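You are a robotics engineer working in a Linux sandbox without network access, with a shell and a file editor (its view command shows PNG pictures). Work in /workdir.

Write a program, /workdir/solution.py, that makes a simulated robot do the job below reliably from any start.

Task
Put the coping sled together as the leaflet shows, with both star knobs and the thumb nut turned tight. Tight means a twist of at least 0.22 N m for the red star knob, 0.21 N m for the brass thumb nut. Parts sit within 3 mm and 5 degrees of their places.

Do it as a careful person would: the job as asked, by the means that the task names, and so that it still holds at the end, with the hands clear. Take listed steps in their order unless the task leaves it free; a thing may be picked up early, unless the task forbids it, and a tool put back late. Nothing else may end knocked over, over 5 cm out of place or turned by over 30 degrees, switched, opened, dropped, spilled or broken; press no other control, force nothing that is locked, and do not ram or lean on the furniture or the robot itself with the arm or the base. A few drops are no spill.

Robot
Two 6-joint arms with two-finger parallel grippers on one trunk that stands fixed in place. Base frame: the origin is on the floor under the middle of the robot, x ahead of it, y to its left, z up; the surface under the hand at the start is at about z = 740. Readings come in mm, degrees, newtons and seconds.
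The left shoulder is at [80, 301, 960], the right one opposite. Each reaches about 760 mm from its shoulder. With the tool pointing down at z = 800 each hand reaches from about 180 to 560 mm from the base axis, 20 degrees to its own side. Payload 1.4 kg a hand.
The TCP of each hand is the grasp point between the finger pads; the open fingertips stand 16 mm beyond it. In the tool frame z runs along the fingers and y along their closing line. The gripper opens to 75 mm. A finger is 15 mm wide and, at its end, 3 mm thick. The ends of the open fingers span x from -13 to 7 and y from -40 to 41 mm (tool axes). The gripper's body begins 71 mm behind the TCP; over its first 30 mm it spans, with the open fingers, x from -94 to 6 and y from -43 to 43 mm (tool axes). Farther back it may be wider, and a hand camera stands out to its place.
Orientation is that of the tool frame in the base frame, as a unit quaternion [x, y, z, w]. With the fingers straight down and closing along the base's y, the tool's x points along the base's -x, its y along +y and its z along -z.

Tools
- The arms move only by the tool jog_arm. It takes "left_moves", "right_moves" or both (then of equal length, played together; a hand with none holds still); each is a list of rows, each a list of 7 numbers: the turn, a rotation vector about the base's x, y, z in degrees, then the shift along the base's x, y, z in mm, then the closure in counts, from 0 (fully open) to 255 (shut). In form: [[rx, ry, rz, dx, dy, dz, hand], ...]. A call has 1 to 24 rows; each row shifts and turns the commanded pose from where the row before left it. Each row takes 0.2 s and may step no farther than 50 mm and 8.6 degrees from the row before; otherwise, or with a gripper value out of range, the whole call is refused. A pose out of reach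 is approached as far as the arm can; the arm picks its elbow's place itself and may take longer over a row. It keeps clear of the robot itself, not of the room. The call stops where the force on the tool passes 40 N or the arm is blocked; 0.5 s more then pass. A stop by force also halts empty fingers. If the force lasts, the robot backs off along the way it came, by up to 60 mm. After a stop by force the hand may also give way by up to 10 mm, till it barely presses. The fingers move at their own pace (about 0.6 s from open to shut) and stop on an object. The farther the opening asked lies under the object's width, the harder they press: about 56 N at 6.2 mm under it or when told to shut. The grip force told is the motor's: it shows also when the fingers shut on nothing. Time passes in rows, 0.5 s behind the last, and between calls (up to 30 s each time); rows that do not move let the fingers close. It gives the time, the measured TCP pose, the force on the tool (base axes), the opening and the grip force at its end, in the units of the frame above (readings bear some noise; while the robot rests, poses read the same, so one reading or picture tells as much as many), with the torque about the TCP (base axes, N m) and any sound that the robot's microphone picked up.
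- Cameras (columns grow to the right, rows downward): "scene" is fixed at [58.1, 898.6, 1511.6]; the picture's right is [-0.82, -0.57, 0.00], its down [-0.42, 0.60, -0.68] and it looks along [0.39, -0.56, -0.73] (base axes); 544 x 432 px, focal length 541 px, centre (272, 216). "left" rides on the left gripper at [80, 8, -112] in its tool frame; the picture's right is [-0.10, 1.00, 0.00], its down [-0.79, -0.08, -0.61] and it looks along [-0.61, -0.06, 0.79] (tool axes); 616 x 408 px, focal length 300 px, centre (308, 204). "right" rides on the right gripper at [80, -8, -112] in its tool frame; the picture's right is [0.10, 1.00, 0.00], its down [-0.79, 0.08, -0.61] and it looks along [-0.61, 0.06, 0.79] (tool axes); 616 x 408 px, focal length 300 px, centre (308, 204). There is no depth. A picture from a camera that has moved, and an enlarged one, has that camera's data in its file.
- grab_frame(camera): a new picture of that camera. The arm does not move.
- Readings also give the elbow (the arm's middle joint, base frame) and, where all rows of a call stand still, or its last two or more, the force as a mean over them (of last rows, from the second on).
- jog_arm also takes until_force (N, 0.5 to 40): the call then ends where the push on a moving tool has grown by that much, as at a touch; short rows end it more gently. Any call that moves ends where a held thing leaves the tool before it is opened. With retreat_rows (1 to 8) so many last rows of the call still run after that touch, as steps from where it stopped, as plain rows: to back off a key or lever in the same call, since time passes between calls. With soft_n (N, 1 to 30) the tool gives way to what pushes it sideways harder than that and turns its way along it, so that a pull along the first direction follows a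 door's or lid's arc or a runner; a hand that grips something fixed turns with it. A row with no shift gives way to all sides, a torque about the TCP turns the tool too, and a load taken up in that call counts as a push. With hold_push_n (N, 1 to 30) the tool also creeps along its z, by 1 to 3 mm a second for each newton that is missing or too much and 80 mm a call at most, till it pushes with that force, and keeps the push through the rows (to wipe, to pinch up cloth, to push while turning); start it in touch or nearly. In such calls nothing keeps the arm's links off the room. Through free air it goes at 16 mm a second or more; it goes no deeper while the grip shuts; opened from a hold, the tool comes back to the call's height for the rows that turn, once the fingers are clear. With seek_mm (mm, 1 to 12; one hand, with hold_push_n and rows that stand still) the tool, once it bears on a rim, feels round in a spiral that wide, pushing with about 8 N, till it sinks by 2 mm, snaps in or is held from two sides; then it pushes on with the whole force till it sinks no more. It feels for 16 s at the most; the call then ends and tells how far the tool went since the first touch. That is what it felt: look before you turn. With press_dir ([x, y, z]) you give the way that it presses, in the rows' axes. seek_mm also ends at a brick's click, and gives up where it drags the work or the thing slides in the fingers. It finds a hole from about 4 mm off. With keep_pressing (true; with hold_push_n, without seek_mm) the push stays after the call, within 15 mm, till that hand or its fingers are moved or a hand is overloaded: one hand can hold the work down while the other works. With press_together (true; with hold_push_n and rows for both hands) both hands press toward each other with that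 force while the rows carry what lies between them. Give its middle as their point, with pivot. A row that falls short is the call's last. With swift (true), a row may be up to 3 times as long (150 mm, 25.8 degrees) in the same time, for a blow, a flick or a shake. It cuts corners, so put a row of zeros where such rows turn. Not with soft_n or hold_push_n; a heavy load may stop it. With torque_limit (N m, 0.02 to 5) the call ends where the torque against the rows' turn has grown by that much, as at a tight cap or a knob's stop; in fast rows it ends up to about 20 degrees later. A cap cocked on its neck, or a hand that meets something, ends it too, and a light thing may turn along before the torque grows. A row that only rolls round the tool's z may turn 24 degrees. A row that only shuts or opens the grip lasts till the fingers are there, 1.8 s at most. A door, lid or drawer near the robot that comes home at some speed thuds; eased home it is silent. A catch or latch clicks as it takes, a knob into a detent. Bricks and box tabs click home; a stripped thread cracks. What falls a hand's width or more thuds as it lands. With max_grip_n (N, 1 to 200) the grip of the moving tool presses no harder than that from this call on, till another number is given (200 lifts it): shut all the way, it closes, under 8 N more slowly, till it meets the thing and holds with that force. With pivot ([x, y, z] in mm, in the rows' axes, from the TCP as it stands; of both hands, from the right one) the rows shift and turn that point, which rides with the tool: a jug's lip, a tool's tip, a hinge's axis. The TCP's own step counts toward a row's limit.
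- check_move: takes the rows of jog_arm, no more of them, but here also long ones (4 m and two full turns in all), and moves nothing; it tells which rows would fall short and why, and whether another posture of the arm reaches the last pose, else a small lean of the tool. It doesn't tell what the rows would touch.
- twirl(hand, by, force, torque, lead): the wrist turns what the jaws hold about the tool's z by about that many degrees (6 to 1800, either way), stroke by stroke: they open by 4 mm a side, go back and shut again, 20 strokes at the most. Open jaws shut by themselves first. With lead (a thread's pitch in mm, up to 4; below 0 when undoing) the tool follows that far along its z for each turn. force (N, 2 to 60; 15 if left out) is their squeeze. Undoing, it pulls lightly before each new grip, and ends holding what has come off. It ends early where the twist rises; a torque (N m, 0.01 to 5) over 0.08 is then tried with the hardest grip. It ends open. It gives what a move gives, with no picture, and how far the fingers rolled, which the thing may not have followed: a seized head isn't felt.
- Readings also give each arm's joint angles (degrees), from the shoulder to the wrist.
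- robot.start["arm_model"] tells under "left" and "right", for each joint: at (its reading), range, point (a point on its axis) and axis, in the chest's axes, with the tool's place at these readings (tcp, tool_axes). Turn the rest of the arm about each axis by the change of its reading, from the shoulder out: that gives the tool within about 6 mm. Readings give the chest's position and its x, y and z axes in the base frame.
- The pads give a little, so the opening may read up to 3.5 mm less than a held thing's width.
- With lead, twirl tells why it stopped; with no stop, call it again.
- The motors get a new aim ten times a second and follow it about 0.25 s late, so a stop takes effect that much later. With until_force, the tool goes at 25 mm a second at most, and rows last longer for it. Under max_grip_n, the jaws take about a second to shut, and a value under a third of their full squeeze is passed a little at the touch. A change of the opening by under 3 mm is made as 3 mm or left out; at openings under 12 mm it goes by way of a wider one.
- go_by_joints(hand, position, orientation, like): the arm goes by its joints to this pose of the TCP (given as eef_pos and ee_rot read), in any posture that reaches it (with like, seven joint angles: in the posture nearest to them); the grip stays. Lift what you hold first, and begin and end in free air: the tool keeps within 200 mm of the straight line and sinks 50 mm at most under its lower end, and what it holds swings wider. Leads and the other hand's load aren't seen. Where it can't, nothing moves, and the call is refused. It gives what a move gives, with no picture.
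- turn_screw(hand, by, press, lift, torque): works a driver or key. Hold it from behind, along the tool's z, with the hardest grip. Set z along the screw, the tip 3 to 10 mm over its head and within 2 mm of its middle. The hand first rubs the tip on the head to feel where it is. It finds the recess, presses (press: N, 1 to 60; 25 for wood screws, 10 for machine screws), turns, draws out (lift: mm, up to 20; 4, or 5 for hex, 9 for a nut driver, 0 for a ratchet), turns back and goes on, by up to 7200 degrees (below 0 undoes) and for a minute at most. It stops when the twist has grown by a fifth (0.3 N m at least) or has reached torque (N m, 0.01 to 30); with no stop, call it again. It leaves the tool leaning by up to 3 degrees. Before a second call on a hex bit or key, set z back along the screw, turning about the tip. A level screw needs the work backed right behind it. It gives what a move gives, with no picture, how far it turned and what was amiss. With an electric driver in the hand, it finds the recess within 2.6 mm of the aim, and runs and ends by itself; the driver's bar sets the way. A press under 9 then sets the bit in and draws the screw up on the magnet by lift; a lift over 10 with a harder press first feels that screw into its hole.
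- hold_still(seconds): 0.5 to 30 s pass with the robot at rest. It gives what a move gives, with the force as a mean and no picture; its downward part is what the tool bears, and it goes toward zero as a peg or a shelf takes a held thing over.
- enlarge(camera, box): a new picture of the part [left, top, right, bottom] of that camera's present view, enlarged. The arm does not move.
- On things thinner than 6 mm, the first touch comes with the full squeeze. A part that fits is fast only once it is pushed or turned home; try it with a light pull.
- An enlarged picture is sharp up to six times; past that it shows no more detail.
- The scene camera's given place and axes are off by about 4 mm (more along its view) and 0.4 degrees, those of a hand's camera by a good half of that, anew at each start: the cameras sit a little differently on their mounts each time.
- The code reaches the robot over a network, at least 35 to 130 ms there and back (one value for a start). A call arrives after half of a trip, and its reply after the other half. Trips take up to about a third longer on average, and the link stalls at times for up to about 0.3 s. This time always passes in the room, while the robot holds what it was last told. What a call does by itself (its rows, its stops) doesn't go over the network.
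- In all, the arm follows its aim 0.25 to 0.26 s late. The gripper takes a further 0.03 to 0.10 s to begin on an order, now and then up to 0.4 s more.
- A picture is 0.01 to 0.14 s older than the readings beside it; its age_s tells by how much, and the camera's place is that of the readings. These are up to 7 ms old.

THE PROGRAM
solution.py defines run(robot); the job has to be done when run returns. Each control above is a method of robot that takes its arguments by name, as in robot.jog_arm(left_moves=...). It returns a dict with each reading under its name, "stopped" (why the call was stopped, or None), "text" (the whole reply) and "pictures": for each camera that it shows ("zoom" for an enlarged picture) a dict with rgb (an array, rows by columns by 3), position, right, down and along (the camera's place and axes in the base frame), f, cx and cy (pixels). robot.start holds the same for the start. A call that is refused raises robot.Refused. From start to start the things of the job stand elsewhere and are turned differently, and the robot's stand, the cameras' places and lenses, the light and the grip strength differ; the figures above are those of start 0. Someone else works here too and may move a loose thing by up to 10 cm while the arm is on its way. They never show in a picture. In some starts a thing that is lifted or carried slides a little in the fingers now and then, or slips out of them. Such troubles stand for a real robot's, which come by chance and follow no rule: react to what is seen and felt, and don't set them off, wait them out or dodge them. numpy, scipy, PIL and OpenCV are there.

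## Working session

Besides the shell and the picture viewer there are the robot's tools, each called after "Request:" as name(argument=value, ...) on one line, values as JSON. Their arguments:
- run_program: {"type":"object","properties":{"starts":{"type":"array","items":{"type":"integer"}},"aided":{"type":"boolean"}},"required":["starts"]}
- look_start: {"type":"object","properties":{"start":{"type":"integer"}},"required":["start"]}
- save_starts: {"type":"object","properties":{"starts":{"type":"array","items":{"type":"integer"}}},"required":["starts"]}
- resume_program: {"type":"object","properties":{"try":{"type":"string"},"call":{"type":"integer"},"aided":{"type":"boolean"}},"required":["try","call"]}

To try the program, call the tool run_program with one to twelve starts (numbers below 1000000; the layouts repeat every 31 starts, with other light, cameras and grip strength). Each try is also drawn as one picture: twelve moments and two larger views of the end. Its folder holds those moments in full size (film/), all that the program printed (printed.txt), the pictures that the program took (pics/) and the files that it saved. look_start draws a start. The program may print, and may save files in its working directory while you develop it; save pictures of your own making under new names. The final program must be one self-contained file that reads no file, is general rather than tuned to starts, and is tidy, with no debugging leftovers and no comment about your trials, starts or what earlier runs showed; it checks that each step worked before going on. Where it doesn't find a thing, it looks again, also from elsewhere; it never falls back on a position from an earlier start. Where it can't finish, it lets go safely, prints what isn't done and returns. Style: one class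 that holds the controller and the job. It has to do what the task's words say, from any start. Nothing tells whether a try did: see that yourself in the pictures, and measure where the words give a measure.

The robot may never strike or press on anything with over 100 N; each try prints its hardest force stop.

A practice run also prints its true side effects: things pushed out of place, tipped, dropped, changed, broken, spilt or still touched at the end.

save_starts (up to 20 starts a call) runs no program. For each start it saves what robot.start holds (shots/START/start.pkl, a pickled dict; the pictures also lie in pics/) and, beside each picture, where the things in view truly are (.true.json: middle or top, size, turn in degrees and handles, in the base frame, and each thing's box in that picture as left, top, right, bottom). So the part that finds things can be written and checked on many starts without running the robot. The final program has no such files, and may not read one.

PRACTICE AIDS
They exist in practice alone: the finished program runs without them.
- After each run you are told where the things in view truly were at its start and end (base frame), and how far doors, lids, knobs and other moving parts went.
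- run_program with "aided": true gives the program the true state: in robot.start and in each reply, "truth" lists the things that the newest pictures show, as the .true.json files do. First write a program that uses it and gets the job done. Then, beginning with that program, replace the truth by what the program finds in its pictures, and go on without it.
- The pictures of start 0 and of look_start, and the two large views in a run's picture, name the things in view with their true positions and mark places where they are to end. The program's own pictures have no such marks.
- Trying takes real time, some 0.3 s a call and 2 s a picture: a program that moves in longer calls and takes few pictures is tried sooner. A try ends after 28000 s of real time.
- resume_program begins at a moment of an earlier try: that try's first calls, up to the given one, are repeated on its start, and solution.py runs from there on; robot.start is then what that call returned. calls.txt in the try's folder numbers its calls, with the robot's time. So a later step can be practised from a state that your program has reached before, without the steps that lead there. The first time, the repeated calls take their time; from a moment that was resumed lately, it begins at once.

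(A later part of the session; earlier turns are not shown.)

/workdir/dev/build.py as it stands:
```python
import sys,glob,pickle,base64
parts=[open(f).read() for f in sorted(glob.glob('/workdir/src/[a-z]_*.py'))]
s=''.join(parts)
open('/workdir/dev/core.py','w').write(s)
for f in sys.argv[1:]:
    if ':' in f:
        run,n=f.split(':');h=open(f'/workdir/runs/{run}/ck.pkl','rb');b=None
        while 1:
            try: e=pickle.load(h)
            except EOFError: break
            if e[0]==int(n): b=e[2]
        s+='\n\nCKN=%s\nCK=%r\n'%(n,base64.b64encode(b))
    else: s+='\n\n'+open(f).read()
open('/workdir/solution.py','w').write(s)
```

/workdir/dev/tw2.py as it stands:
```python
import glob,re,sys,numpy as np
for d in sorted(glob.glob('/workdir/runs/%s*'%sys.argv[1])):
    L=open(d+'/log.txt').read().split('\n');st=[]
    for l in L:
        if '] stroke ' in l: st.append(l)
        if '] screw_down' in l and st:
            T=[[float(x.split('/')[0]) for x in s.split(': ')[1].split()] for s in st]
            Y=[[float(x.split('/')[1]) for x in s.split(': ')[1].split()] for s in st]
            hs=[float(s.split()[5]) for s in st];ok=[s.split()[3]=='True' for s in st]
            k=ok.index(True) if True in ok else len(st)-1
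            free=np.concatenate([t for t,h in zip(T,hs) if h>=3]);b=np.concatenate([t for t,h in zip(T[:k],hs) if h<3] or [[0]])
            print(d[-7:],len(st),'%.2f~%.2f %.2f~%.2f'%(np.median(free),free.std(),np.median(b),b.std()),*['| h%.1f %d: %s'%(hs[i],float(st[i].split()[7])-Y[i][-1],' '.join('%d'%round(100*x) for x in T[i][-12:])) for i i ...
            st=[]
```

Request:
run_program(starts=[217,219,220,223,225,226,227,228,230,232,233,236])

```text
start 217: the program ran to its end; ended at 1576 s after 1081 calls; force stops 0; side effects: none; picture: runs/064_start217/film.png
truly, at the start (base frame, mm): green sled base middle [435.0, 268.0, 787.0], turned -92.0 degrees; cherry fence block middle [485.0, 508.0, 749.0], turned -10.0 degrees; black spacer middle [454.0, -141.0, 747.0], turned 162.0 degrees; thick steel washer middle [412.0, 23.0, 759.0], turned -86.0 degrees; cherry fence block middle [351.0, 458.0, 749.0], turned -98.0 degrees; black spacer middle [376.0, 94.0, 747.0], turned 131.0 degrees; thick steel washer middle [417.0, -36.0, 759.0], turned -86.0 degrees; blue clamp bar middle [371.0, 634.0, 745.0], turned -143.0 degrees; walnut grip middle [292.0, 158.0, 775.0], turned 110.0 degrees; orange chip guard middle [622.0, 531.0, 761.0], turned -170.0 degrees; red star knob middle [317.0, 285.0, 752.0], turned -7.0 degrees; red star knob middle [490.0, 84.0, 752.0], turned 45.0 degrees; brass thumb nut middle [677.0, -15.0, 748.0], turned 57.0 degrees; peg board middle [414.0, -6.0, 751.0], turned -86.0 degrees; leaflet middle [665.0, 239.0, 873.0], turned -88.0 degrees
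truly, at the end (base frame, mm): green sled base middle [445.0, 265.0, 787.0], turned -92.0 degrees; cherry fence block middle [433.0, 265.0, 761.0], turned -93.0 degrees; black spacer middle [433.0, 265.0, 777.0], turned -90.0 degrees; thick steel washer middle [437.0, 360.0, 796.0], turned -11.0 degrees; cherry fence block middle [437.0, 360.0, 761.0], turned -92.0 degrees; thick steel washer middle [433.0, 265.0, 796.0], turned -56.0 degrees; blue clamp bar middle [435.0, 313.0, 789.0], turned -93.0 degrees; walnut grip middle [421.0, 187.0, 787.0], turned -162.0 degrees; orange chip guard middle [506.0, 262.0, 773.0], turned -92.0 degrees; red star knob middle [433.0, 265.0, 811.0], turned -66.0 degrees; red star knob middle [437.0, 360.0, 811.0], turned 20.0 degrees; brass thumb nut middle [422.0, 187.0, 830.0], turned 112.0 degrees; red rosette middle [215.0, -710.0, 753.0], turned -180.0 degrees; notched maple strip middle [145.0, -730.0, 749.0], turned -90.0 degrees; notched maple strip middle [100.0, -730.0, 749.0], turned -90.0 degrees; notched maple strip middle [55.0, -730.0, 749.0], turned -89.0 degrees
mounted 12 left 0 cpu 136

start 219: the program ran to its end; ended at 1902 s after 1309 calls; force stops 0; side effects: none; picture: runs/064_start219/film.png
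truly, at the start (base frame, mm): green sled base middle [582.0, 43.0, 787.0], turned -79.0 degrees; cherry fence block middle [668.0, 374.0, 749.0], turned -47.0 degrees; black spacer middle [419.0, -274.0, 747.0], turned -130.0 degrees; thick steel washer middle [450.0, -156.0, 759.0], turned -89.0 degrees; cherry fence block middle [379.0, 93.0, 749.0], turned 166.0 degrees; black spacer middle [446.0, -43.0, 747.0], turned 153.0 degrees; thick steel washer middle [451.0, -216.0, 759.0], turned -89.0 degrees; blue clamp bar middle [500.0, 464.0, 745.0], turned -134.0 degrees; walnut grip middle [518.0, -156.0, 775.0], turned -171.0 degrees; orange chip guard middle [482.0, 274.0, 761.0], turned -15.0 degrees; red star knob middle [676.0, -292.0, 752.0], turned -139.0 degrees; red star knob middle [379.0, -165.0, 752.0], turned 162.0 degrees; brass thumb nut middle [634.0, -140.0, 748.0], turned -100.0 degrees; peg board middle [450.0, -186.0, 751.0], turned -89.0 degrees
truly, at the end (base frame, mm): green sled base middle [479.0, 178.0, 787.0], turned -82.0 degrees; cherry fence block middle [466.0, 176.0, 761.0], turned -82.0 degrees; black spacer middle [466.0, 176.0, 777.0], turned -102.0 degrees; thick steel washer middle [453.0, 270.0, 796.0], turned -109.0 degrees; cherry fence block middle [454.0, 270.0, 761.0], turned -82.0 degrees; thick steel washer middle [466.0, 176.0, 796.0], turned -52.0 degrees; blue clamp bar middle [460.0, 223.0, 789.0], turned 98.0 degrees; walnut grip middle [470.0, 98.0, 787.0], turned -164.0 degrees; orange chip guard middle [539.0, 186.0, 773.0], turned -82.0 degrees; red star knob middle [467.0, 176.0, 811.0], turned -157.0 degrees; red star knob middle [454.0, 270.0, 811.0], turned 138.0 degrees; brass thumb nut middle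 [470.0, 98.0, 830.0], turned -129.0 degrees; peg board middle [450.0, -185.0, 751.0], turned -88.0 degrees
truly, parts that move: third cupboard door turns from 0 (shut) to 105 (open) degrees: 0 at the start, 0 to 0 on the way, 0 at the end
mounted 12 left 0 cpu 206

start 220: the program ran to its end; ended at 1720 s after 1102 calls; force stops 0; side effects: none; picture: runs/064_start220/film.png
truly, at the start (base frame, mm): green sled base middle [453.0, 33.0, 787.0], turned 83.0 degrees; cherry fence block middle [358.0, 224.0, 749.0], turned 110.0 degrees; black spacer middle [388.0, -132.0, 747.0], turned 83.0 degrees; thick steel washer middle [409.0, -190.0, 759.0], turned -96.0 degrees; cherry fence block middle [305.0, 315.0, 749.0], turned 104.0 degrees; black spacer middle [298.0, 159.0, 747.0], turned 102.0 degrees; thick steel washer middle [402.0, -250.0, 759.0], turned -96.0 degrees; blue clamp bar middle [362.0, 458.0, 745.0], turned -165.0 degrees; walnut grip middle [358.0, -370.0, 775.0], turned 169.0 degrees; orange chip guard middle [622.0, 314.0, 761.0], turned 13.0 degrees; red star knob middle [296.0, -90.0, 752.0], turned -29.0 degrees; red star knob middle [482.0, -185.0, 752.0], turned 24.0 degrees; brass thumb nut middle [323.0, -264.0, 748.0], turned 122.0 degrees; peg board middle [406.0, -220.0, 751.0], turned -96.0 degrees; leaflet middle [657.0, 2.0, 873.0], turned -91.0 degrees
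truly, at the end (base frame, mm): green sled base middle [470.0, 26.0, 787.0], turned 82.0 degrees; cherry fence block middle [468.0, -69.0, 761.0], turned 82.0 degrees; thick steel washer middle [482.0, 24.0, 796.0], turned -48.0 degrees; cherry fence block middle [482.0, 25.0, 761.0], turned 81.0 degrees; thick steel washer middle [467.0, -70.0, 796.0], turned -149.0 degrees; blue clamp bar middle [475.0, -22.0, 789.0], turned 81.0 degrees; walnut grip middle [501.0, 100.0, 787.0], turned 18.0 degrees; orange chip guard middle [409.0, 35.0, 773.0], turned 82.0 degrees; red star knob middle [481.0, 24.0, 811.0], turned -32.0 degrees; red star knob middle [467.0, -70.0, 811.0], turned 26.0 degrees; brass thumb nut middle [501.0, 100.0, 830.0], turned 105.0 degrees; peg board middle [405.0, -220.0, 751.0], turned -96.0 degrees
truly, parts that move: third cupboard door turns from 0 (shut) to 105 (open) degrees: 0 at the start, 0 to 0 on the way, 0 at the end
mounted 12 left 0 cpu 139

start 223: the program ran to its end; ended at 1744 s after 1158 calls; force stops 0; side effects: none; picture: runs/064_start223/film.png
truly, at the start (base frame, mm): green sled base middle [560.0, 114.0, 787.0], turned -86.0 degrees; cherry fence block middle [428.0, 308.0, 749.0], turned -77.0 degrees; black spacer middle [379.0, -225.0, 747.0], turned 140.0 degrees; thick steel washer middle [495.0, -64.0, 759.0], turned -97.0 degrees; cherry fence block middle [452.0, 390.0, 749.0], turned -94.0 degrees; black spacer middle [376.0, 12.0, 747.0], turned 171.0 degrees; thick steel washer middle [488.0, -123.0, 759.0], turned -97.0 degrees; blue clamp bar middle [426.0, 493.0, 745.0], turned 75.0 degrees; walnut grip middle [506.0, -252.0, 775.0], turned -9.0 degrees; orange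 chip guard middle [620.0, 375.0, 761.0], turned -118.0 degrees; red star knob middle [384.0, -304.0, 752.0], turned 92.0 degrees; red star knob middle [443.0, -231.0, 752.0], turned 172.0 degrees; brass thumb nut middle [647.0, -112.0, 748.0], turned 39.0 degrees; peg board middle [491.0, -93.0, 751.0], turned -97.0 degrees; red rosette middle [315.0, -810.0, 753.0], turned -180.0 degrees
truly, at the end (base frame, mm): green sled base middle [472.0, 150.0, 787.0], turned -92.0 degrees; cherry fence block middle [460.0, 151.0, 761.0], turned -92.0 degrees; black spacer middle [460.0, 150.0, 777.0], turned 102.0 degrees; thick steel washer middle [462.0, 245.0, 796.0], turned -117.0 degrees; cherry fence block middle [462.0, 246.0, 761.0], turned -92.0 degrees; thick steel washer middle [461.0, 150.0, 796.0], turned -99.0 degrees; blue clamp bar middle [461.0, 198.0, 789.0], turned -92.0 degrees; walnut grip middle [450.0, 73.0, 787.0], turned 42.0 degrees; orange chip guard middle [533.0, 149.0, 773.0], turned -91.0 degrees; red star knob middle [463.0, 246.0, 811.0], turned 105.0 degrees; red star knob middle [460.0, 151.0, 811.0], turned -171.0 degrees; brass thumb nut middle [450.0, 73.0, 830.0], turned 42.0 degrees; red rosette middle [315.0, -810.0, 753.0], turned -180.0 degrees; notched maple strip middle [245.0, -830.0, 749.0], turned -90.0 degrees; notched maple strip middle [200.0, -830.0, 749.0], turned -90.0 degrees; notched maple strip middle [155.0, -830.0, 749.0], turned -89.0 degrees
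mounted 12 left 0 cpu 156

start 225: the program ran to its end; ended at 1609 s after 1071 calls; force stops 0; side effects: none; picture: runs/064_start225/film.png
truly, at the start (base frame, mm): green sled base middle [489.0, 16.0, 787.0], turned -97.0 degrees; cherry fence block middle [429.0, 220.0, 749.0], turned -88.0 degrees; black spacer middle [292.0, 123.0, 747.0], turned 54.0 degrees; thick steel washer middle [496.0, -165.0, 759.0], turned -67.0 degrees; cherry fence block middle [317.0, 273.0, 749.0], turned -92.0 degrees; black spacer middle [441.0, -361.0, 747.0], turned 107.0 degrees; thick steel washer middle [519.0, -220.0, 759.0], turned -67.0 degrees; blue clamp bar middle [370.0, 453.0, 745.0], turned -85.0 degrees; walnut grip middle [379.0, -215.0, 775.0], turned 77.0 degrees; orange chip guard middle [499.0, 400.0, 761.0], turned -123.0 degrees; red star knob middle [663.0, -236.0, 752.0], turned 83.0 degrees; red star knob middle [506.0, -428.0, 752.0], turned 160.0 degrees; brass thumb nut middle [323.0, -167.0, 748.0], turned -170.0 degrees; peg board middle [508.0, -193.0, 751.0], turned -67.0 degrees
truly, at the end (base frame, mm): green sled base middle [410.0, 29.0, 787.0], turned -99.0 degrees; cherry fence block middle [413.0, 124.0, 761.0], turned -99.0 degrees; black spacer middle [414.0, 125.0, 777.0], turned 60.0 degrees; thick steel washer middle [398.0, 31.0, 796.0], turned -4.0 degrees; cherry fence block middle [399.0, 30.0, 761.0], turned -99.0 degrees; black spacer middle [398.0, 31.0, 777.0], turned 107.0 degrees; thick steel washer middle [413.0, 124.0, 796.0], turned 27.0 degrees; blue clamp bar middle [406.0, 77.0, 789.0], turned 81.0 degrees; walnut grip middle [378.0, -45.0, 787.0], turned -164.0 degrees; orange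 chip guard middle [471.0, 19.0, 773.0], turned -99.0 degrees; red star knob middle [398.0, 31.0, 811.0], turned 138.0 degrees; red star knob middle [413.0, 125.0, 811.0], turned -119.0 degrees; brass thumb nut middle [378.0, -45.0, 830.0], turned -82.0 degrees; peg board middle [506.0, -193.0, 751.0], turned -69.0 degrees
truly, parts that move: third cupboard door turns from 0 (shut) to 105 (open) degrees: 0 at the start, 0 to 0 on the way, 0 at the end
mounted 12 left 0 cpu 161

start 226: the program ran to its end; ended at 1887 s after 1236 calls; force stops 0; side effects: none; picture: runs/064_start226/film.png
truly, at the start (base frame, mm): green sled base middle [552.0, 105.0, 787.0], turned -84.0 degrees; cherry fence block middle [540.0, 328.0, 749.0], turned 59.0 degrees; black spacer middle [483.0, -260.0, 747.0], turned -96.0 degrees; thick steel washer middle [503.0, -92.0, 759.0], turned -55.0 degrees; cherry fence block middle [432.0, -5.0, 749.0], turned 179.0 degrees; black spacer middle [397.0, -130.0, 747.0], turned -47.0 degrees; thick steel washer middle [538.0, -141.0, 759.0], turned -55.0 degrees; blue clamp bar middle [503.0, 498.0, 745.0], turned 58.0 degrees; walnut grip middle [777.0, -162.0, 775.0], turned -140.0 degrees; orange chip guard middle [412.0, 213.0, 761.0], turned -107.0 degrees; red star knob middle [371.0, -42.0, 752.0], turned -79.0 degrees; red star knob middle [713.0, -235.0, 752.0], turned 77.0 degrees; brass thumb nut middle [427.0, -234.0, 748.0], turned -132.0 degrees; peg board middle [521.0, -116.0, 751.0], turned -55.0 degrees
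truly, at the end (base frame, mm): green sled base middle [460.0, 163.0, 787.0], turned -87.0 degrees; cherry fence block middle [444.0, 258.0, 761.0], turned 93.0 degrees; black spacer middle [448.0, 162.0, 777.0], turned -78.0 degrees; thick steel washer middle [444.0, 257.0, 796.0], turned 49.0 degrees; cherry fence block middle [448.0, 163.0, 761.0], turned 92.0 degrees; thick steel washer middle [448.0, 163.0, 796.0], turned -52.0 degrees; blue clamp bar middle [446.0, 210.0, 789.0], turned -88.0 degrees; walnut grip middle [443.0, 85.0, 787.0], turned -33.0 degrees; orange chip guard middle [521.0, 167.0, 773.0], turned -87.0 degrees; red star knob middle [444.0, 258.0, 811.0], turned -73.0 degrees; red star knob middle [448.0, 163.0, 811.0], turned 51.0 degrees; brass thumb nut middle [444.0, 85.0, 830.0], turned -165.0 degrees
mounted 12 left 0 cpu 197

start 227: the program ran to its end; ended at 1797 s after 1348 calls; force stops 0; side effects: none; picture: runs/064_start227/film.png
truly, at the start (base frame, mm): green sled base middle [487.0, -39.0, 787.0], turned -95.0 degrees; cherry fence block middle [314.0, 161.0, 749.0], turned 17.0 degrees; black spacer middle [370.0, -96.0, 747.0], turned 67.0 degrees; thick steel washer middle [422.0, -267.0, 759.0], turned -95.0 degrees; cherry fence block middle [436.0, 197.0, 749.0], turned -172.0 degrees; black spacer middle [311.0, -451.0, 747.0], turned 159.0 degrees; thick steel washer middle [417.0, -327.0, 759.0], turned -95.0 degrees; blue clamp bar middle [344.0, 365.0, 745.0], turned -46.0 degrees; walnut grip middle [301.0, -215.0, 775.0], turned 65.0 degrees; orange chip guard middle [510.0, 240.0, 761.0], turned -97.0 degrees; red star knob middle [358.0, 43.0, 752.0], turned 86.0 degrees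; red star knob middle [495.0, -464.0, 752.0], turned -98.0 degrees; brass thumb nut middle [521.0, -212.0, 748.0], turned 18.0 degrees; peg board middle [419.0, -297.0, 751.0], turned -95.0 degrees; leaflet middle [697.0, -6.0, 873.0], turned -89.0 degrees
truly, at the end (base frame, mm): green sled base middle [497.0, -42.0, 787.0], turned -97.0 degrees; cherry fence block middle [485.0, -41.0, 761.0], turned -97.0 degrees; black spacer middle [496.0, 54.0, 777.0], turned 134.0 degrees; thick steel washer middle [485.0, -41.0, 796.0], turned -118.0 degrees; cherry fence block middle [496.0, 54.0, 761.0], turned -97.0 degrees; black spacer middle [485.0, -40.0, 777.0], turned 133.0 degrees; thick steel washer middle [496.0, 54.0, 796.0], turned -29.0 degrees; blue clamp bar middle [490.0, 7.0, 789.0], turned -97.0 degrees; walnut grip middle [469.0, -118.0, 787.0], turned -2.0 degrees; orange chip guard middle [558.0, -49.0, 773.0], turned -96.0 degrees; red star knob middle [496.0, 53.0, 811.0], turned -5.0 degrees; red star knob middle [485.0, -41.0, 811.0], turned -77.0 degrees; brass thumb nut middle [468.0, -118.0, 830.0], turned 21.0 degrees; peg board middle [419.0, -297.0, 751.0], turned -94.0 degrees
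truly, parts that move: third cupboard door turns from 0 (shut) to 105 (open) degrees: 0 at the start, 0 to 0 on the way, 0 at the end
mounted 12 left 0 cpu 177

start 228: the program ran to its end; ended at 1750 s after 1154 calls; force stops 0; side effects: none; picture: runs/064_start228/film.png
truly, at the start (base frame, mm): green sled base middle [497.0, 154.0, 787.0], turned -88.0 degrees; cherry fence block middle [515.0, 334.0, 749.0], turned -69.0 degrees; black spacer middle [474.0, -265.0, 747.0], turned -3.0 degrees; thick steel washer middle [535.0, -59.0, 759.0], turned -119.0 degrees; cherry fence block middle [363.0, 330.0, 749.0], turned -29.0 degrees; black spacer middle [694.0, -116.0, 747.0], turned -81.0 degrees; thick steel washer middle [506.0, -112.0, 759.0], turned -119.0 degrees; blue clamp bar middle [431.0, 531.0, 745.0], turned 104.0 degrees; walnut grip middle [537.0, -279.0, 775.0], turned 17.0 degrees; orange chip guard middle [503.0, 516.0, 761.0], turned -97.0 degrees; red star knob middle [389.0, -148.0, 752.0], turned -174.0 degrees; red star knob middle [364.0, 66.0, 752.0], turned -64.0 degrees; brass thumb nut middle [622.0, -71.0, 748.0], turned 24.0 degrees; red rosette middle [265.0, -760.0, 753.0], turned 180.0 degrees; leaflet middle [721.0, 176.0, 873.0], turned -91.0 degrees; peg board middle [520.0, -85.0, 751.0], turned -119.0 degrees
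truly, at the end (base frame, mm): green sled base middle [464.0, 154.0, 787.0], turned -82.0 degrees; cherry fence block middle [453.0, 152.0, 761.0], turned -83.0 degrees; cherry fence block middle [440.0, 247.0, 761.0], turned -82.0 degrees; black spacer middle [453.0, 152.0, 777.0], turned -119.0 degrees; thick steel washer middle [452.0, 152.0, 796.0], turned -158.0 degrees; blue clamp bar middle [446.0, 199.0, 789.0], turned -83.0 degrees; walnut grip middle [455.0, 74.0, 787.0], turned 118.0 degrees; orange chip guard middle [525.0, 162.0, 773.0], turned -83.0 degrees; red star knob middle [453.0, 152.0, 811.0], turned 170.0 degrees; red star knob middle [440.0, 246.0, 811.0], turned -106.0 degrees; brass thumb nut middle [455.0, 74.0, 830.0], turned 5.0 degrees; red rosette middle [265.0, -760.0, 753.0], turned 180.0 degrees; notched maple strip middle [195.0, -780.0, 749.0], turned -90.0 degrees; notched maple strip middle [150.0, -780.0, 749.0], turned -90.0 degrees; notched maple strip middle [105.0, -780.0, 749.0], turned -89.0 degrees; notched maple strip middle [60.0, -780.0, 749.0], turned -90.0 degrees
mounted 12 left 0 cpu 170

start 230: the program ran to its end; ended at 1825 s after 1158 calls; force stops 0; side effects: none; picture: runs/064_start230/film.png
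truly, at the start (base frame, mm): green sled base middle [508.0, 41.0, 787.0], turned -88.0 degrees; cherry fence block middle [545.0, 237.0, 749.0], turned -80.0 degrees; black spacer middle [622.0, 87.0, 747.0], turned 161.0 degrees; thick steel washer middle [508.0, -207.0, 759.0], turned -95.0 degrees; cherry fence block middle [708.0, 370.0, 749.0], turned 148.0 degrees; black spacer middle [438.0, -311.0, 747.0], turned 93.0 degrees; thick steel washer middle [503.0, -267.0, 759.0], turned -95.0 degrees; blue clamp bar middle [474.0, 439.0, 745.0], turned -46.0 degrees; walnut grip middle [470.0, -140.0, 775.0], turned 169.0 degrees; orange chip guard middle [390.0, 233.0, 761.0], turned -84.0 degrees; red star knob middle [617.0, -247.0, 752.0], turned 167.0 degrees; red star knob middle [648.0, -328.0, 752.0], turned 111.0 degrees; brass thumb nut middle [601.0, -178.0, 748.0], turned 175.0 degrees; peg board middle [505.0, -237.0, 751.0], turned -95.0 degrees
truly, at the end (base frame, mm): green sled base middle [459.0, 54.0, 787.0], turned -91.0 degrees; cherry fence block middle [449.0, 150.0, 761.0], turned -91.0 degrees; black spacer middle [448.0, 149.0, 777.0], turned 95.0 degrees; thick steel washer middle [446.0, 55.0, 796.0], turned -78.0 degrees; cherry fence block middle [446.0, 54.0, 761.0], turned 89.0 degrees; black spacer middle [446.0, 55.0, 777.0], turned 92.0 degrees; thick steel washer middle [448.0, 149.0, 796.0], turned -114.0 degrees; blue clamp bar middle [447.0, 101.0, 789.0], turned -91.0 degrees; walnut grip middle [437.0, -24.0, 787.0], turned -166.0 degrees; orange chip guard middle [520.0, 53.0, 773.0], turned -91.0 degrees; red star knob middle [449.0, 150.0, 811.0], turned 75.0 degrees; red star knob middle [447.0, 55.0, 811.0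], turned 130.0 degrees; brass thumb nut middle [437.0, -23.0, 830.0], turned 168.0 degrees; peg board middle [505.0, -240.0, 751.0], turned -94.0 degrees
truly, parts that move: third cupboard door turns from 0 (shut) to 105 (open) degrees: 0 at the start, 0 to 0 on the way, 0 at the end
mounted 12 left 0 cpu 173

start 232: the program ran to its end; ended at 1685 s after 1184 calls; force stops 0; side effects: none; picture: runs/064_start232/film.png
truly, at the start (base frame, mm): green sled base middle [456.0, 262.0, 787.0], turned -81.0 degrees; cherry fence block middle [302.0, 207.0, 749.0], turned 24.0 degrees; black spacer middle [334.0, -30.0, 747.0], turned 47.0 degrees; thick steel washer middle [535.0, 62.0, 759.0], turned -86.0 degrees; cherry fence block middle [350.0, 485.0, 749.0], turned 111.0 degrees; black spacer middle [462.0, 95.0, 747.0], turned -161.0 degrees; thick steel washer middle [539.0, 2.0, 759.0], turned -86.0 degrees; blue clamp bar middle [373.0, 625.0, 745.0], turned 72.0 degrees; walnut grip middle [272.0, 109.0, 775.0], turned -17.0 degrees; orange chip guard middle [537.0, 514.0, 761.0], turned -9.0 degrees; red star knob middle [463.0, 31.0, 752.0], turned -53.0 degrees; brass thumb nut middle [461.0, -60.0, 748.0], turned 143.0 degrees; peg board middle [537.0, 32.0, 751.0], turned -86.0 degrees; leaflet middle [683.0, 224.0, 873.0], turned -89.0 degrees
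truly, at the end (base frame, mm): green sled base middle [454.0, 262.0, 787.0], turned -81.0 degrees; cherry fence block middle [442.0, 259.0, 761.0], turned 99.0 degrees; thick steel washer middle [427.0, 353.0, 796.0], turned -14.0 degrees; cherry fence block middle [428.0, 354.0, 761.0], turned 99.0 degrees; black spacer middle [442.0, 259.0, 777.0], turned 178.0 degrees; thick steel washer middle [442.0, 259.0, 796.0], turned -109.0 degrees; blue clamp bar middle [435.0, 306.0, 789.0], turned -81.0 degrees; walnut grip middle [446.0, 181.0, 787.0], turned 62.0 degrees; orange chip guard middle [515.0, 271.0, 773.0], turned -81.0 degrees; red star knob middle [428.0, 354.0, 811.0], turned -105.0 degrees; red star knob middle [442.0, 260.0, 811.0], turned -50.0 degrees; brass thumb nut middle [446.0, 181.0, 830.0], turned 142.0 degrees; red rosette middle [215.0, -710.0, 753.0], turned 180.0 degrees; notched maple strip middle [145.0, -730.0, 749.0], turned -90.0 degrees; notched maple strip middle [100.0, -730.0, 749.0], turned -90.0 degrees; notched maple strip middle [55.0, -730.0, 749.0], turned -89.0 degrees
mounted 12 left 0 cpu 143

start 233: the program ran to its end; ended at 1890 s after 1301 calls; force stops 1, the hardest at 40 N; side effects: none; picture: runs/064_start233/film.png
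truly, at the start (base frame, mm): green sled base middle [521.0, -3.0, 787.0], turned 88.0 degrees; cherry fence block middle [403.0, 346.0, 749.0], turned -62.0 degrees; black spacer middle [376.0, 8.0, 747.0], turned -99.0 degrees; thick steel washer middle [556.0, -192.0, 759.0], turned -114.0 degrees; cherry fence block middle [401.0, 199.0, 749.0], turned 40.0 degrees; black spacer middle [364.0, 48.0, 747.0], turned -175.0 degrees; thick steel washer middle [532.0, -247.0, 759.0], turned -114.0 degrees; blue clamp bar middle [549.0, 229.0, 745.0], turned -70.0 degrees; walnut grip middle [574.0, -380.0, 775.0], turned -96.0 degrees; orange chip guard middle [617.0, 276.0, 761.0], turned 90.0 degrees; red star knob middle [368.0, -80.0, 752.0], turned -28.0 degrees; red star knob middle [400.0, -229.0, 752.0], turned -48.0 degrees; brass thumb nut middle [464.0, -167.0, 748.0], turned 174.0 degrees; peg board middle [544.0, -219.0, 751.0], turned -114.0 degrees
truly, at the end (base frame, mm): green sled base middle [471.0, -16.0, 787.0], turned 80.0 degrees; cherry fence block middle [483.0, -19.0, 761.0], turned -100.0 degrees; thick steel washer middle [483.0, -18.0, 796.0], turned -109.0 degrees; cherry fence block middle [467.0, -112.0, 761.0], turned -99.0 degrees; thick steel washer middle [467.0, -111.0, 796.0], turned -139.0 degrees; blue clamp bar middle [475.0, -64.0, 789.0], turned -100.0 degrees; walnut grip middle [504.0, 58.0, 787.0], turned -43.0 degrees; red star knob middle [483.0, -18.0, 811.0], turned -42.0 degrees; red star knob middle [467.0, -112.0, 811.0], turned 0.0 degrees; brass thumb nut middle [504.0, 57.0, 830.0], turned 99.0 degrees
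mounted 12 left 0 cpu 178

start 236: the program ran to its end; ended at 1987 s after 1350 calls; force stops 0; side effects: none; picture: runs/064_start236/film.png
truly, at the start (base frame, mm): green sled base middle [555.0, 35.0, 787.0], turned -86.0 degrees; cherry fence block middle [364.0, 65.0, 749.0], turned -4.0 degrees; black spacer middle [442.0, -57.0, 747.0], turned -42.0 degrees; thick steel washer middle [550.0, -202.0, 759.0], turned -88.0 degrees; cherry fence block middle [429.0, 105.0, 749.0], turned -173.0 degrees; black spacer middle [634.0, -185.0, 747.0], turned 125.0 degrees; thick steel washer middle [552.0, -262.0, 759.0], turned -88.0 degrees; blue clamp bar middle [570.0, 263.0, 745.0], turned 102.0 degrees; walnut grip middle [621.0, -362.0, 775.0], turned 1.0 degrees; orange chip guard middle [506.0, 404.0, 761.0], turned -164.0 degrees; red star knob middle [448.0, -197.0, 752.0], turned -86.0 degrees; red star knob middle [707.0, -170.0, 752.0], turned -132.0 degrees; brass thumb nut middle [392.0, -53.0, 748.0], turned 43.0 degrees
truly, at the end (base frame, mm): green sled base middle [474.0, 170.0, 787.0], turned -89.0 degrees; cherry fence block middle [461.0, 170.0, 761.0], turned 91.0 degrees; thick steel washer middle [461.0, 170.0, 796.0], turned -119.0 degrees; cherry fence block middle [460.0, 265.0, 761.0], turned -89.0 degrees; black spacer middle [461.0, 170.0, 777.0], turned 127.0 degrees; thick steel washer middle [460.0, 265.0, 796.0], turned -143.0 degrees; blue clamp bar middle [461.0, 218.0, 789.0], turned 91.0 degrees; walnut grip middle [455.0, 92.0, 787.0], turned 51.0 degrees; orange chip guard middle [535.0, 171.0, 773.0], turned -89.0 degrees; red star knob middle [460.0, 265.0, 811.0], turned 162.0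 degrees; red star knob middle [462.0, 170.0, 811.0], turned -111.0 degrees; brass thumb nut middle [455.0, 92.0, 830.0], turned 34.0 degrees
mounted 12 left 0 cpu 228
```

```bash
cd /workdir; python3 dev/sm.py 064 | sed -E 's/<[0-9]+ route None> ?/r/g' | grep -E "^==|OUT|:F|search|NONE|put_by|review|stopped" | cut -c1-420; python3 dev/tw2.py 064 | cut -c1-200; grep -hE "leant|thud|force on the tool|blocked" runs/064_*/log.txt | cut -c1-260 | head
```

```text
== 064_start217 <37 look_round True [436. 272. 268.] > <37 plan_slide [-0.  0.  0.] 0 parts>
128 154s block l t15 c2.8 | take130:F
130 160s block l t15 c2.7 | take132:F
== 064_start219 <37 look_round True [587.  46. 281.] > <37 plan_slide [  0. -80. 140.] 1 parts>
37 44s guard l t15 c9.2 relay | <61 plan_slide [  0. -80. 140.] 0 parts> <73 search_base True [507.8 183.4 -79.8]> <73 slide_base True [507.8 183.4 -79.8] wanted [507. 186.] -79> <73 plan_slide [-0.  0.  0.] 0 parts>
73 123s guard l t15 c5.6 | {#88 jog_arm: stopped in row 12 (left hand): the held thing left the tool; the commanded po} {rec 94 rest 1 sure 1.06 [556. 331. 740.] lean 0} {rec 94 rest 0 sure 0.57 [551. 340. 752.] lean 7} <94 search chip guard rest 1 [556. 331. 740.] lean 0>
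94 155s guard l t15 c16.3 relay | <109 plan_release [555. 405. 764.] tilt 15 lean 90> {rec 119 rest 1 sure 0.64 [568. 425. 740.] lean 0} {rec 119 rest 0 sure 0.47 [559. 430. 740.] lean 0} {rec 122 rest 1 sure 1.07 [570. 419. 740.] lean 0} {rec 122 rest 0 sure 0.40 [550. 439. 740.] lean 0} <122 search chip guard rest 1 [570. 419. 740.] lean 0> <122 put_by >
122 197s guard l t99 c9.5 relay | {rec 137 rest 0 sure 0.43 [538. 384. 740.] lean 0} {rec 140 rest 1 sure 0.54 [567. 421. 740.] lean 0} {rec 140 rest 0 sure 1.00 [574. 412. 740.] lean 0} <140 search chip guard rest 0 [574. 412. 740.] lean 0> <140 roll_over True>
403 486s washer l t35 c7.7 | RE415:True calls 9 miss [-1.  -0.2  0.7] a5 ~ OUT442[-9.3, 1.2, -0.0] a3 ~ OUT459[-5.7, 3.9, -0.3] a3 ~ OUT476[-7.9, 2.5, -0.2] a4 ~ in low 3.3 seat T 0.2 0.6 1.0
1062 1488s nut r t35 c13.6 relay | H1073:0.96/0.97 [0.0, -3.8, 0.5] {#1074 jog_arm: stopped in row 6 (right hand): the held thing left the tool; the commanded } {rec 1080 rest 0 sure 1.03 [ 646. -138.  740.] lean 0} {rec 1080 rest 3 sure 0.46 [ 655. -134.  740.] lean 0} {rec 1080 rest 1 sure 0.72 [ 642. -140.  739.] lean 9} {rec 1080 rest 2 sure 0.48 [ 642. -140.  740.] lean 0} <1080 search thumb nut rest 0 [ 646. -1
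== 064_start220 <37 look_round True [454.  30.  83.] > <37 plan_slide [-0.  0.  0.] 0 parts>
== 064_start223 <37 look_round True [563. 116. 274.] > <37 plan_slide [  0. -80.  40.] 0 parts> <52 search_base True [480.3 157.6 -88.1]> <52 slide_base True [480.3 157.6 -88.1] wanted [483. 156.] -86> <52 plan_slide [0. 0. 0.] 0 parts>
400 439s knob r t15 c8.2 relay | take404:F
== 064_start225 <37 look_round True [491.  20. 263.] > <37 plan_slide [  0. -80.  20.] 0 parts> <52 search_base True [410.3  43.6 -97.7]> <52 slide_base True [410.3  43.6 -97.7] wanted [411.  40.] -97> <52 plan_slide [-0.  0.  0.] 0 parts>
281 330s washer l t35 c9.7 | RE299:False calls 15 miss  {rec 303 rest 0 sure 1.03 [ 498. -161.  756.] lean 0} <303 search washer rest 0 [ 498. -161.  756.] lean 0> take303:F
303 361s washer l t35 c9.6 | RE323:False calls 17 miss  {rec 327 rest 0 sure 1.03 [ 498. -161.  756.] lean 0} <327 search washer rest 0 [ 498. -161.  756.] lean 0> take327:F
== 064_start226 <37 look_round True [560. 114. 275.] > <37 plan_slide [ -0. -80.  60.] 2 parts>
59 98s guard l t15 c9.7 relay | <84 plan_slide [ -0. -80.  60.] 0 parts> <96 search_base True [482.4 171.8 -85.7]> <96 slide_base True [482.4 171.8 -85.7] wanted [480. 174.] -85> <96 plan_slide [0. 0. 0.] 0 parts>
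== 064_start227 <37 look_round True [490. -37. 265.] > <37 plan_slide [-0.  0.  0.] 0 parts>
83 132s guard r t35 c13.6 | OUT141[-2.3, -3.1, -14.8] OUT178[-0.3, 1.6, -3.6] a11 ~ OUT218[-7.8, -5.3, -4.6] a3 ~ OUT235[-7.1, -4.6, -4.3] a5 OUT255[-2.5, -2.8, -3.3] thread_on257:F <257 plan_release [ 347. -511.  778.] tilt 40 lean 1> <265 put_by >
491 461s bar l t15 c6.7 | {#503 jog_arm: stopped in row 5 (left hand): the held thing left the tool; the commanded po} {rec 509 rest 0 sure 1.05 [363. 377. 740.] lean 0} {rec 509 rest 1 sure 0.50 [358. 372. 742.] lean 13} <509 search clamp bar rest 0 [363. 377. 740.] lean 0>
== 064_start228 <37 look_round True [500. 159. 272.] > <37 plan_slide [ 12. -40.   0.] 0 parts> <51 search_base True [469.  163.  -78.6]> <51 slide_base True [469.  163.  -78.6] wanted [460. 159.] -76> <51 plan_slide [0. 0. 0.] 0 parts>
== 064_start230 <37 look_round True [512.  43. 272.] > <37 plan_slide [ -0. -40.  20.] 1 parts>
37 46s guard l t15 c7.7 relay | L44:0.63/0.37 [0.4, 1.1, 1.0] L61:0.62/0.43 [-2.3, 0.3, -0.2] <61 plan_slide [ -0. -40.  20.] 0 parts> <74 search_base True [473.8  63.3 -89.8]> <74 slide_base True [473.8  63.3 -89.8] wanted [472.  63.] -88> <74 plan_slide [-0.  0.  0.] 0 parts>
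202 276s spacer l t35 c8.6 | L206:0.00/0.10 [5.1, -0.5, 0.4] {rec 209 rest 1 sure 0.60 [659. 161. 740.] lean 0} {rec 209 rest 0 sure 1.06 [662. 161. 740.] lean 0} <209 search spacer rest 0 [662. 161. 740.] lean 0> take209:F
== 064_start232 <37 look_round True [457. 263. 279.] > <37 plan_slide [-0.  0.  0.] 0 parts>
37 44s guard l t15 c2.6 | a5 ~ OUT76[-4.4, 0.5, -4.6] a11 OUT114[-3.6, -0.1, -4.8] a6 ~ OUT139[-3.6, 0.0, -4.6] a5 ~ ~ OUT165[-4.5, -0.3, -3.8] a7 in low 2.9 seat T -0.1 -0.8 1.8
== 064_start233 <38 look_round True [521.  -4.  88.] > <38 plan_slide [  0. -40.   0.] 0 parts> <51 search_base True [479.9  -3.8  87.4]> <51 slide_base True [479.9  -3.8  87.4] wanted [481.  -4.] 88> <51 plan_slide [0. 0. 0.] 0 parts>
51 92s guard l t25k15 c13.0 | take56:F
56 121s bar l t15 c47.0 relay | L60:0.08/0.29 [19.7, 0.4, 1.2] {rec 63 rest 0 sure 1.04 [550. 232. 740.] lean 0} {rec 63 rest 1 sure 0.18 [537. 228. 744.] lean 10} <63 search clamp bar rest 0 [550. 232. 740.] lean 0> take63:F
63 135s guard l t25k15 c15.7 | L73:0.49/0.19 [-12.1, -6.0, 2.8] {#75 go_by_joints: stops so far: 1, the hardest at 40 N / stopped (left hand): the force on} L77:0.42/0.12 [-1.4, 0.4, -0.6] L80:0.42/0.12 [-1.5, -7.0, 1.8] L82:0.47/0.17 [1.6, -1.1, 2.9] RE82:True calls 16 miss [ 1.7  0.7 -3.1] H84:0.99/1.00 [-1.0, -5.1, 1.1] a7 in low -0.7 seat T 0.1 -0.7 1.4
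917 1357s grip r t25 c10.8 | a4 ~ OUT948[-4.4, -3.5, 1.3] OUT986[-0.3, 0.1, -0.5] a12 ~ ~ OUT1032[-7.7, -0.7, -3.6] a10 in low -2.0 seat T 0.7 0.0 1.4
== 064_start236 <37 look_round True [560.  42. 274.] > <37 plan_slide [ -0. -60. 140.] 2 parts>
61 99s bar l t15 c9.8 relay | <83 plan_slide [ -0. -80. 140.] 0 parts> <95 search_base True [482.7 176.  -86.5]> <95 slide_base True [482.7 176.  -86.5] wanted [480. 182.] -86> <95 plan_slide [-0.  0.  0.] 0 parts>
720 948s knob r t50 c27.9 relay | L729:0.73/0.69 [-1.7, 1.9, 2.1] L732:0.79/0.79 [-4.4, 4.9, 2.1] L738:0.64/0.46 [-2.3, 2.4, 1.1] L740:0.67/0.47 [-3.1, 3.0, 1.6] RE741:False calls 16 miss  {rec 745 rest 0 sure -0.00 [ 755. -151.  730.] lean 2} {rec 745 rest 1 sure -0.00 [ 738. -160.  740.] lean 0} {rec 745 rest 3 sure 0.00 [ 755. -146.  733.] lean 6} {rec 745 rest 2 sure -0.00 [ 735. -165.  740.] lean 0} <745 search 
745 987s NONE star knob | {rec 792 rest 0 sure 0.97 [ 716. -166.  740.] lean 0} {rec 792 rest 3 sure 0.43 [ 713. -167.  752.] lean 1} {rec 792 rest 1 sure 0.32 [ 710. -164.  740.] lean 15} {rec 792 rest 2 sure 0.31 [ 717. -164.  737.] lean 10} <792 search star knob rest 0 [ 716. -166.  740.] lean 0> <792 look_round True [480. 176. -86.] >
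792 1076s knob r t50 c30.9 relay | L799:0.67/0.55 [-1.8, 2.3, 1.3] L808:0.04/0.08 [4.2, -2.4, 3.3] L814:0.62/0.43 [-1.3, 3.6, 0.9] RE815:False calls 20 miss  {rec 819 rest 0 sure 0.97 [ 716. -164.  740.] lean 0} {rec 819 rest 3 sure 0.50 [ 713. -165.  752.] lean 1} {rec 819 rest 1 sure 0.27 [ 709. -163.  741.] lean 13} {rec 819 rest 2 sure 0.24 [ 707. -165.  740.] lean 0} <819 search star knob rest 0 [ 716. -164.  74
819 1112s knob r t55k12 c33.9 relay | L824:0.66/0.75 [0.5, 2.6, 2.4] L827:0.77/0.73 [-5.8, 21.6, 2.2] L832:0.71/0.55 [-3.0, 5.0, 1.3] L835:0.53/0.59 [-3.1, 4.3, 1.3] RE835:False calls 13 miss  {rec 839 rest 0 sure 0.97 [ 715. -165.  740.] lean 0} {rec 839 rest 3 sure 0.47 [ 713. -166.  752.] lean 0} {rec 839 rest 1 sure 0.27 [ 703. -168.  743.] lean 9} {rec 839 rest 2 sure 0.27 [ 702. -167.  742.] lean 10} <839 searc
tart217 13 0.07~0.04 0.05~0.04 | h-0.5 32: 11 19 29 30 39 44 T
tart217 13 0.07~0.04 0.03~0.03 | h-0.6 32: 7 22 28 33 37 43 T
tart217 12 0.02~0.05 0.03~0.03 | h1.3 138: -1 5 5 6 4 4 17 18 37 41 | h0.7 22: 32 22 22 23 38 49 T
tart219 13 0.07~0.03 0.03~0.04 | h1.0 178: 7 7 3 8 8 6 12 9 13 27 42 43 | h0.6 6: 36 51 T
tart219 13 0.05~0.04 0.06~0.05 | h0.6 35: 11 21 29 33 31 40 47 T
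tart219 12 0.04~0.04 0.04~0.03 | h0.5 126: 0 -1 0 0 -1 5 0 9 25 30 37 47 | h1.0 9: 21 40 51 T
tart220 13 0.04~0.03 0.04~0.04 | h0.3 178: 4 1 4 -1 0 -1 -1 5 10 33 40 45 | h-0.2 6: 45 49 T
tart220 13 0.06~0.04 0.04~0.04 | h0.3 38: 1 12 27 36 41 T
tart220 12 0.03~0.03 0.03~0.02 | h-0.8 80: 4 4 3 5 15 35 37 42 | h-0.1 28: 24 14 13 47 38 T
tart223 13 0.06~0.04 0.03~0.03 | h-1.0 31: 11 26 24 31 40 52 T
tart223 13 0.05~0.04 0.05~0.04 | h0.2 37: 4 17 32 40 50 T
tart223 12 0.03~0.04 0.01~0.02 | h1.2 130: -2 3 -3 -1 -3 2 7 22 27 37 44 | h0.7 20: 17 55 46 T
tart225 13 0.06~0.04 0.04~0.04 | h-0.6 23: 12 32 38 44 T
tart225 13 0.06~0.04 0.04~0.04 | h-0.2 19: 15 46 53 T
tart225 12 0.03~0.04 0.01~0.03 | h1.1 119: 2 9 4 2 2 1 7 35 41 44 | h0.8 6: 41 35 T
tart226 13 0.06~0.03 0.04~0.04 | h-0.6 28: 3 27 33 38 42 T
tart226 13 0.07~0.04 0.04~0.04 | h-0.4 37: -2 14 33 39 48 T
tart226 12 0.03~0.03 0.01~0.03 | h0.8 70: 1 3 5 12 26 31 38 42 | h1.2 26: 7 50 37 T
tart227 13 0.06~0.04 0.05~0.02 | h0.2 60: -2 14 13 21 29 31 40 42 T
tart227 14 0.04~0.03 0.03~0.07 | h-0.2 24: 14 28 39 43 T
tart227 12 0.04~0.02 0.04~0.03 | h0.4 90: 2 8 7 7 8 16 39 49 | h0.4 5: 53 58 T
tart228 13 0.04~0.05 0.06~0.04 | h-0.4 28: 7 27 35 39 50 T
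tart228 13 0.08~0.05 0.04~0.04 | h-0.2 28: 10 29 38 34 50 T
tart228 12 0.04~0.04 0.01~0.03 | h0.9 144: -1 0 2 0 4 0 13 30 35 33 42 53 | h0.7 7: 51 37 T
tart230 13 0.07~0.04 0.04~0.05 | h-0.8 14: 20 29 31 46 T
tart230 13 0.10~0.06 0.07~0.04 | h-1.1 20: 15 35 43 T
tart230 12 0.05~0.04 0.05~0.02 | h0.9 136: 4 8 0 5 2 3 6 3 15 33 42 51 | h0.4 19: 13 45 56 T
tart232 13 0.06~0.05 0.05~0.08 | h-0.6 11: 24 48 41 T
tart232 13 0.06~0.04 0.04~0.04 | h-0.4 52: 1 9 17 31 41 53 T
tart232 12 0.04~0.03 -0.02~0.03 | h1.4 139: -2 -3 -2 0 -1 1 15 45 49 | h-0.1 21: 38 33 13 27 45 61 T
tart233 13 0.05~0.05 0.06~0.05 | h-0.4 24: 5 22 37 40 T
tart233 13 0.06~0.05 0.04~0.05 | h-0.5 42: -1 14 26 35 40 43 T
tart233 12 0.04~0.04 0.06~0.03 | h-1.0 38: 8 15 31 42 47 T
tart236 14 0.06~0.04 0.03~0.03 | h0.1 83: 0 10 5 10 14 26 32 43 49 | h0.1 6: 43 53 T
tart236 13 0.06~0.04 0.04~0.05 | h0.0 20: 12 36 44 T
tart236 12 0.06~0.03 0.03~0.04 | h0.6 140: 5 3 5 11 8 6 3 9 26 32 41 45 | h0.1 32: 22 20 11 14 42 45 T
   #75 go_by_joints: stops so far: 1, the hardest at 40 N / stopped (left hand): the force on the tool passed its limit at 40 N (the readings are from after the stop); the commanded pose is now the measured one
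```

View /workdir/runs/064_start233/film.png

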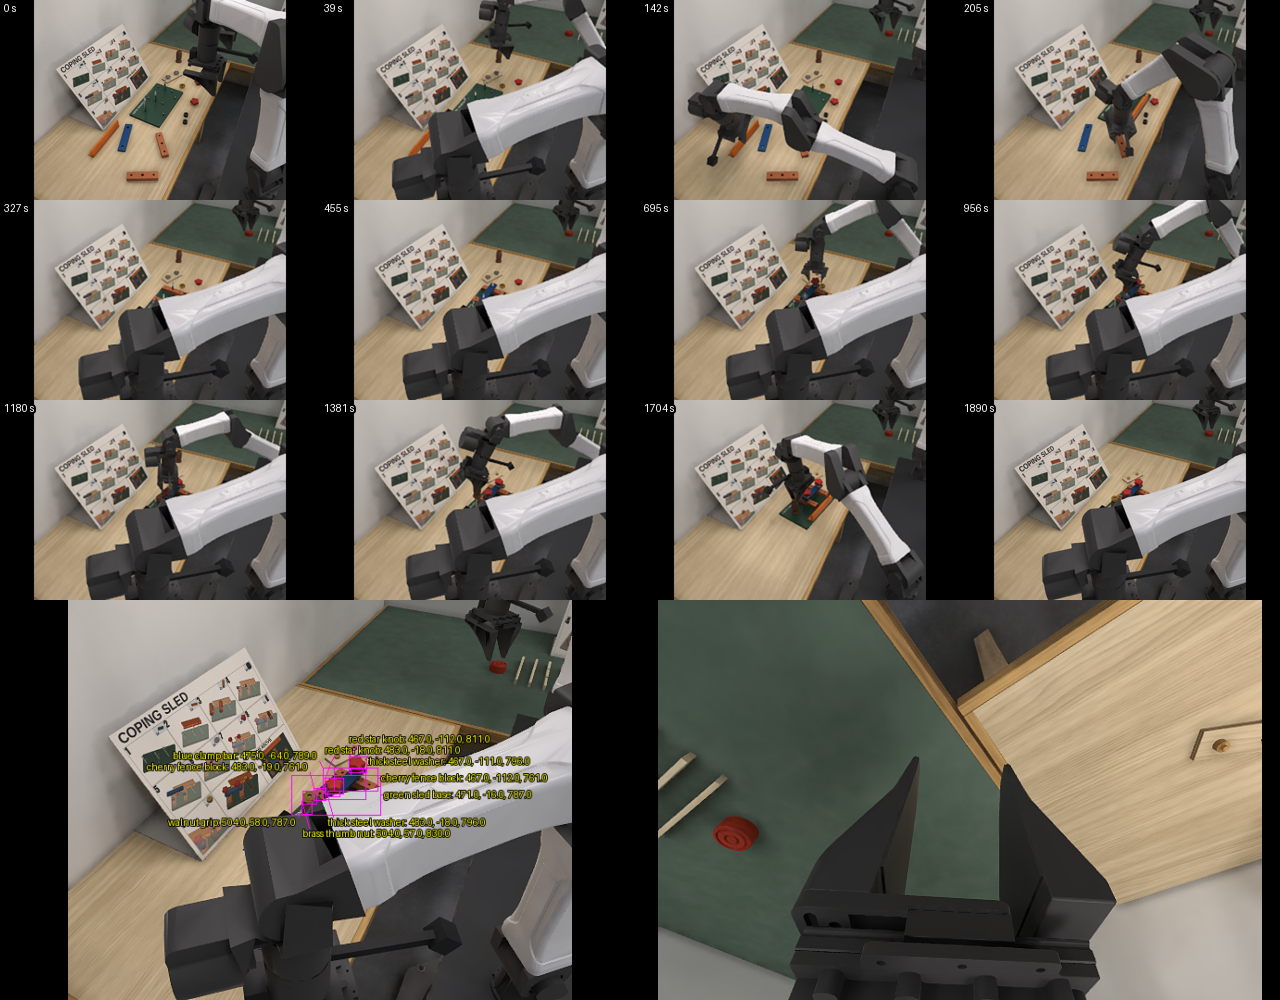

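```bash
cd /workdir && diff -rq src /tmp/src_064; python3 dev/build.py && python3 -m py_compile solution.py && wc solution.py && grep -n -E "open\(|pickle|truth|np\.save|imwrite|import |os\.|spy|trace|debug|start [0-9]|trial" solution.py | head -40
```

```text
  2370  15593 124571 solution.py
5:from contextlib import suppress
6:from itertools import product
8:import cv2
9:import numpy as np
10:from scipy import ndimage
11:from scipy.linalg import block_diag
12:from scipy.spatial import ConvexHull, cKDTree
13:from scipy.spatial.transform import Rotation
1172:        reach = 12.0 if start is not None else np.clip(3 * np.sqrt(np.trace(spread[3:, 3:])), 4, 15)
1215:            known = np.trace(spread[3:, 3:]) < 25
```

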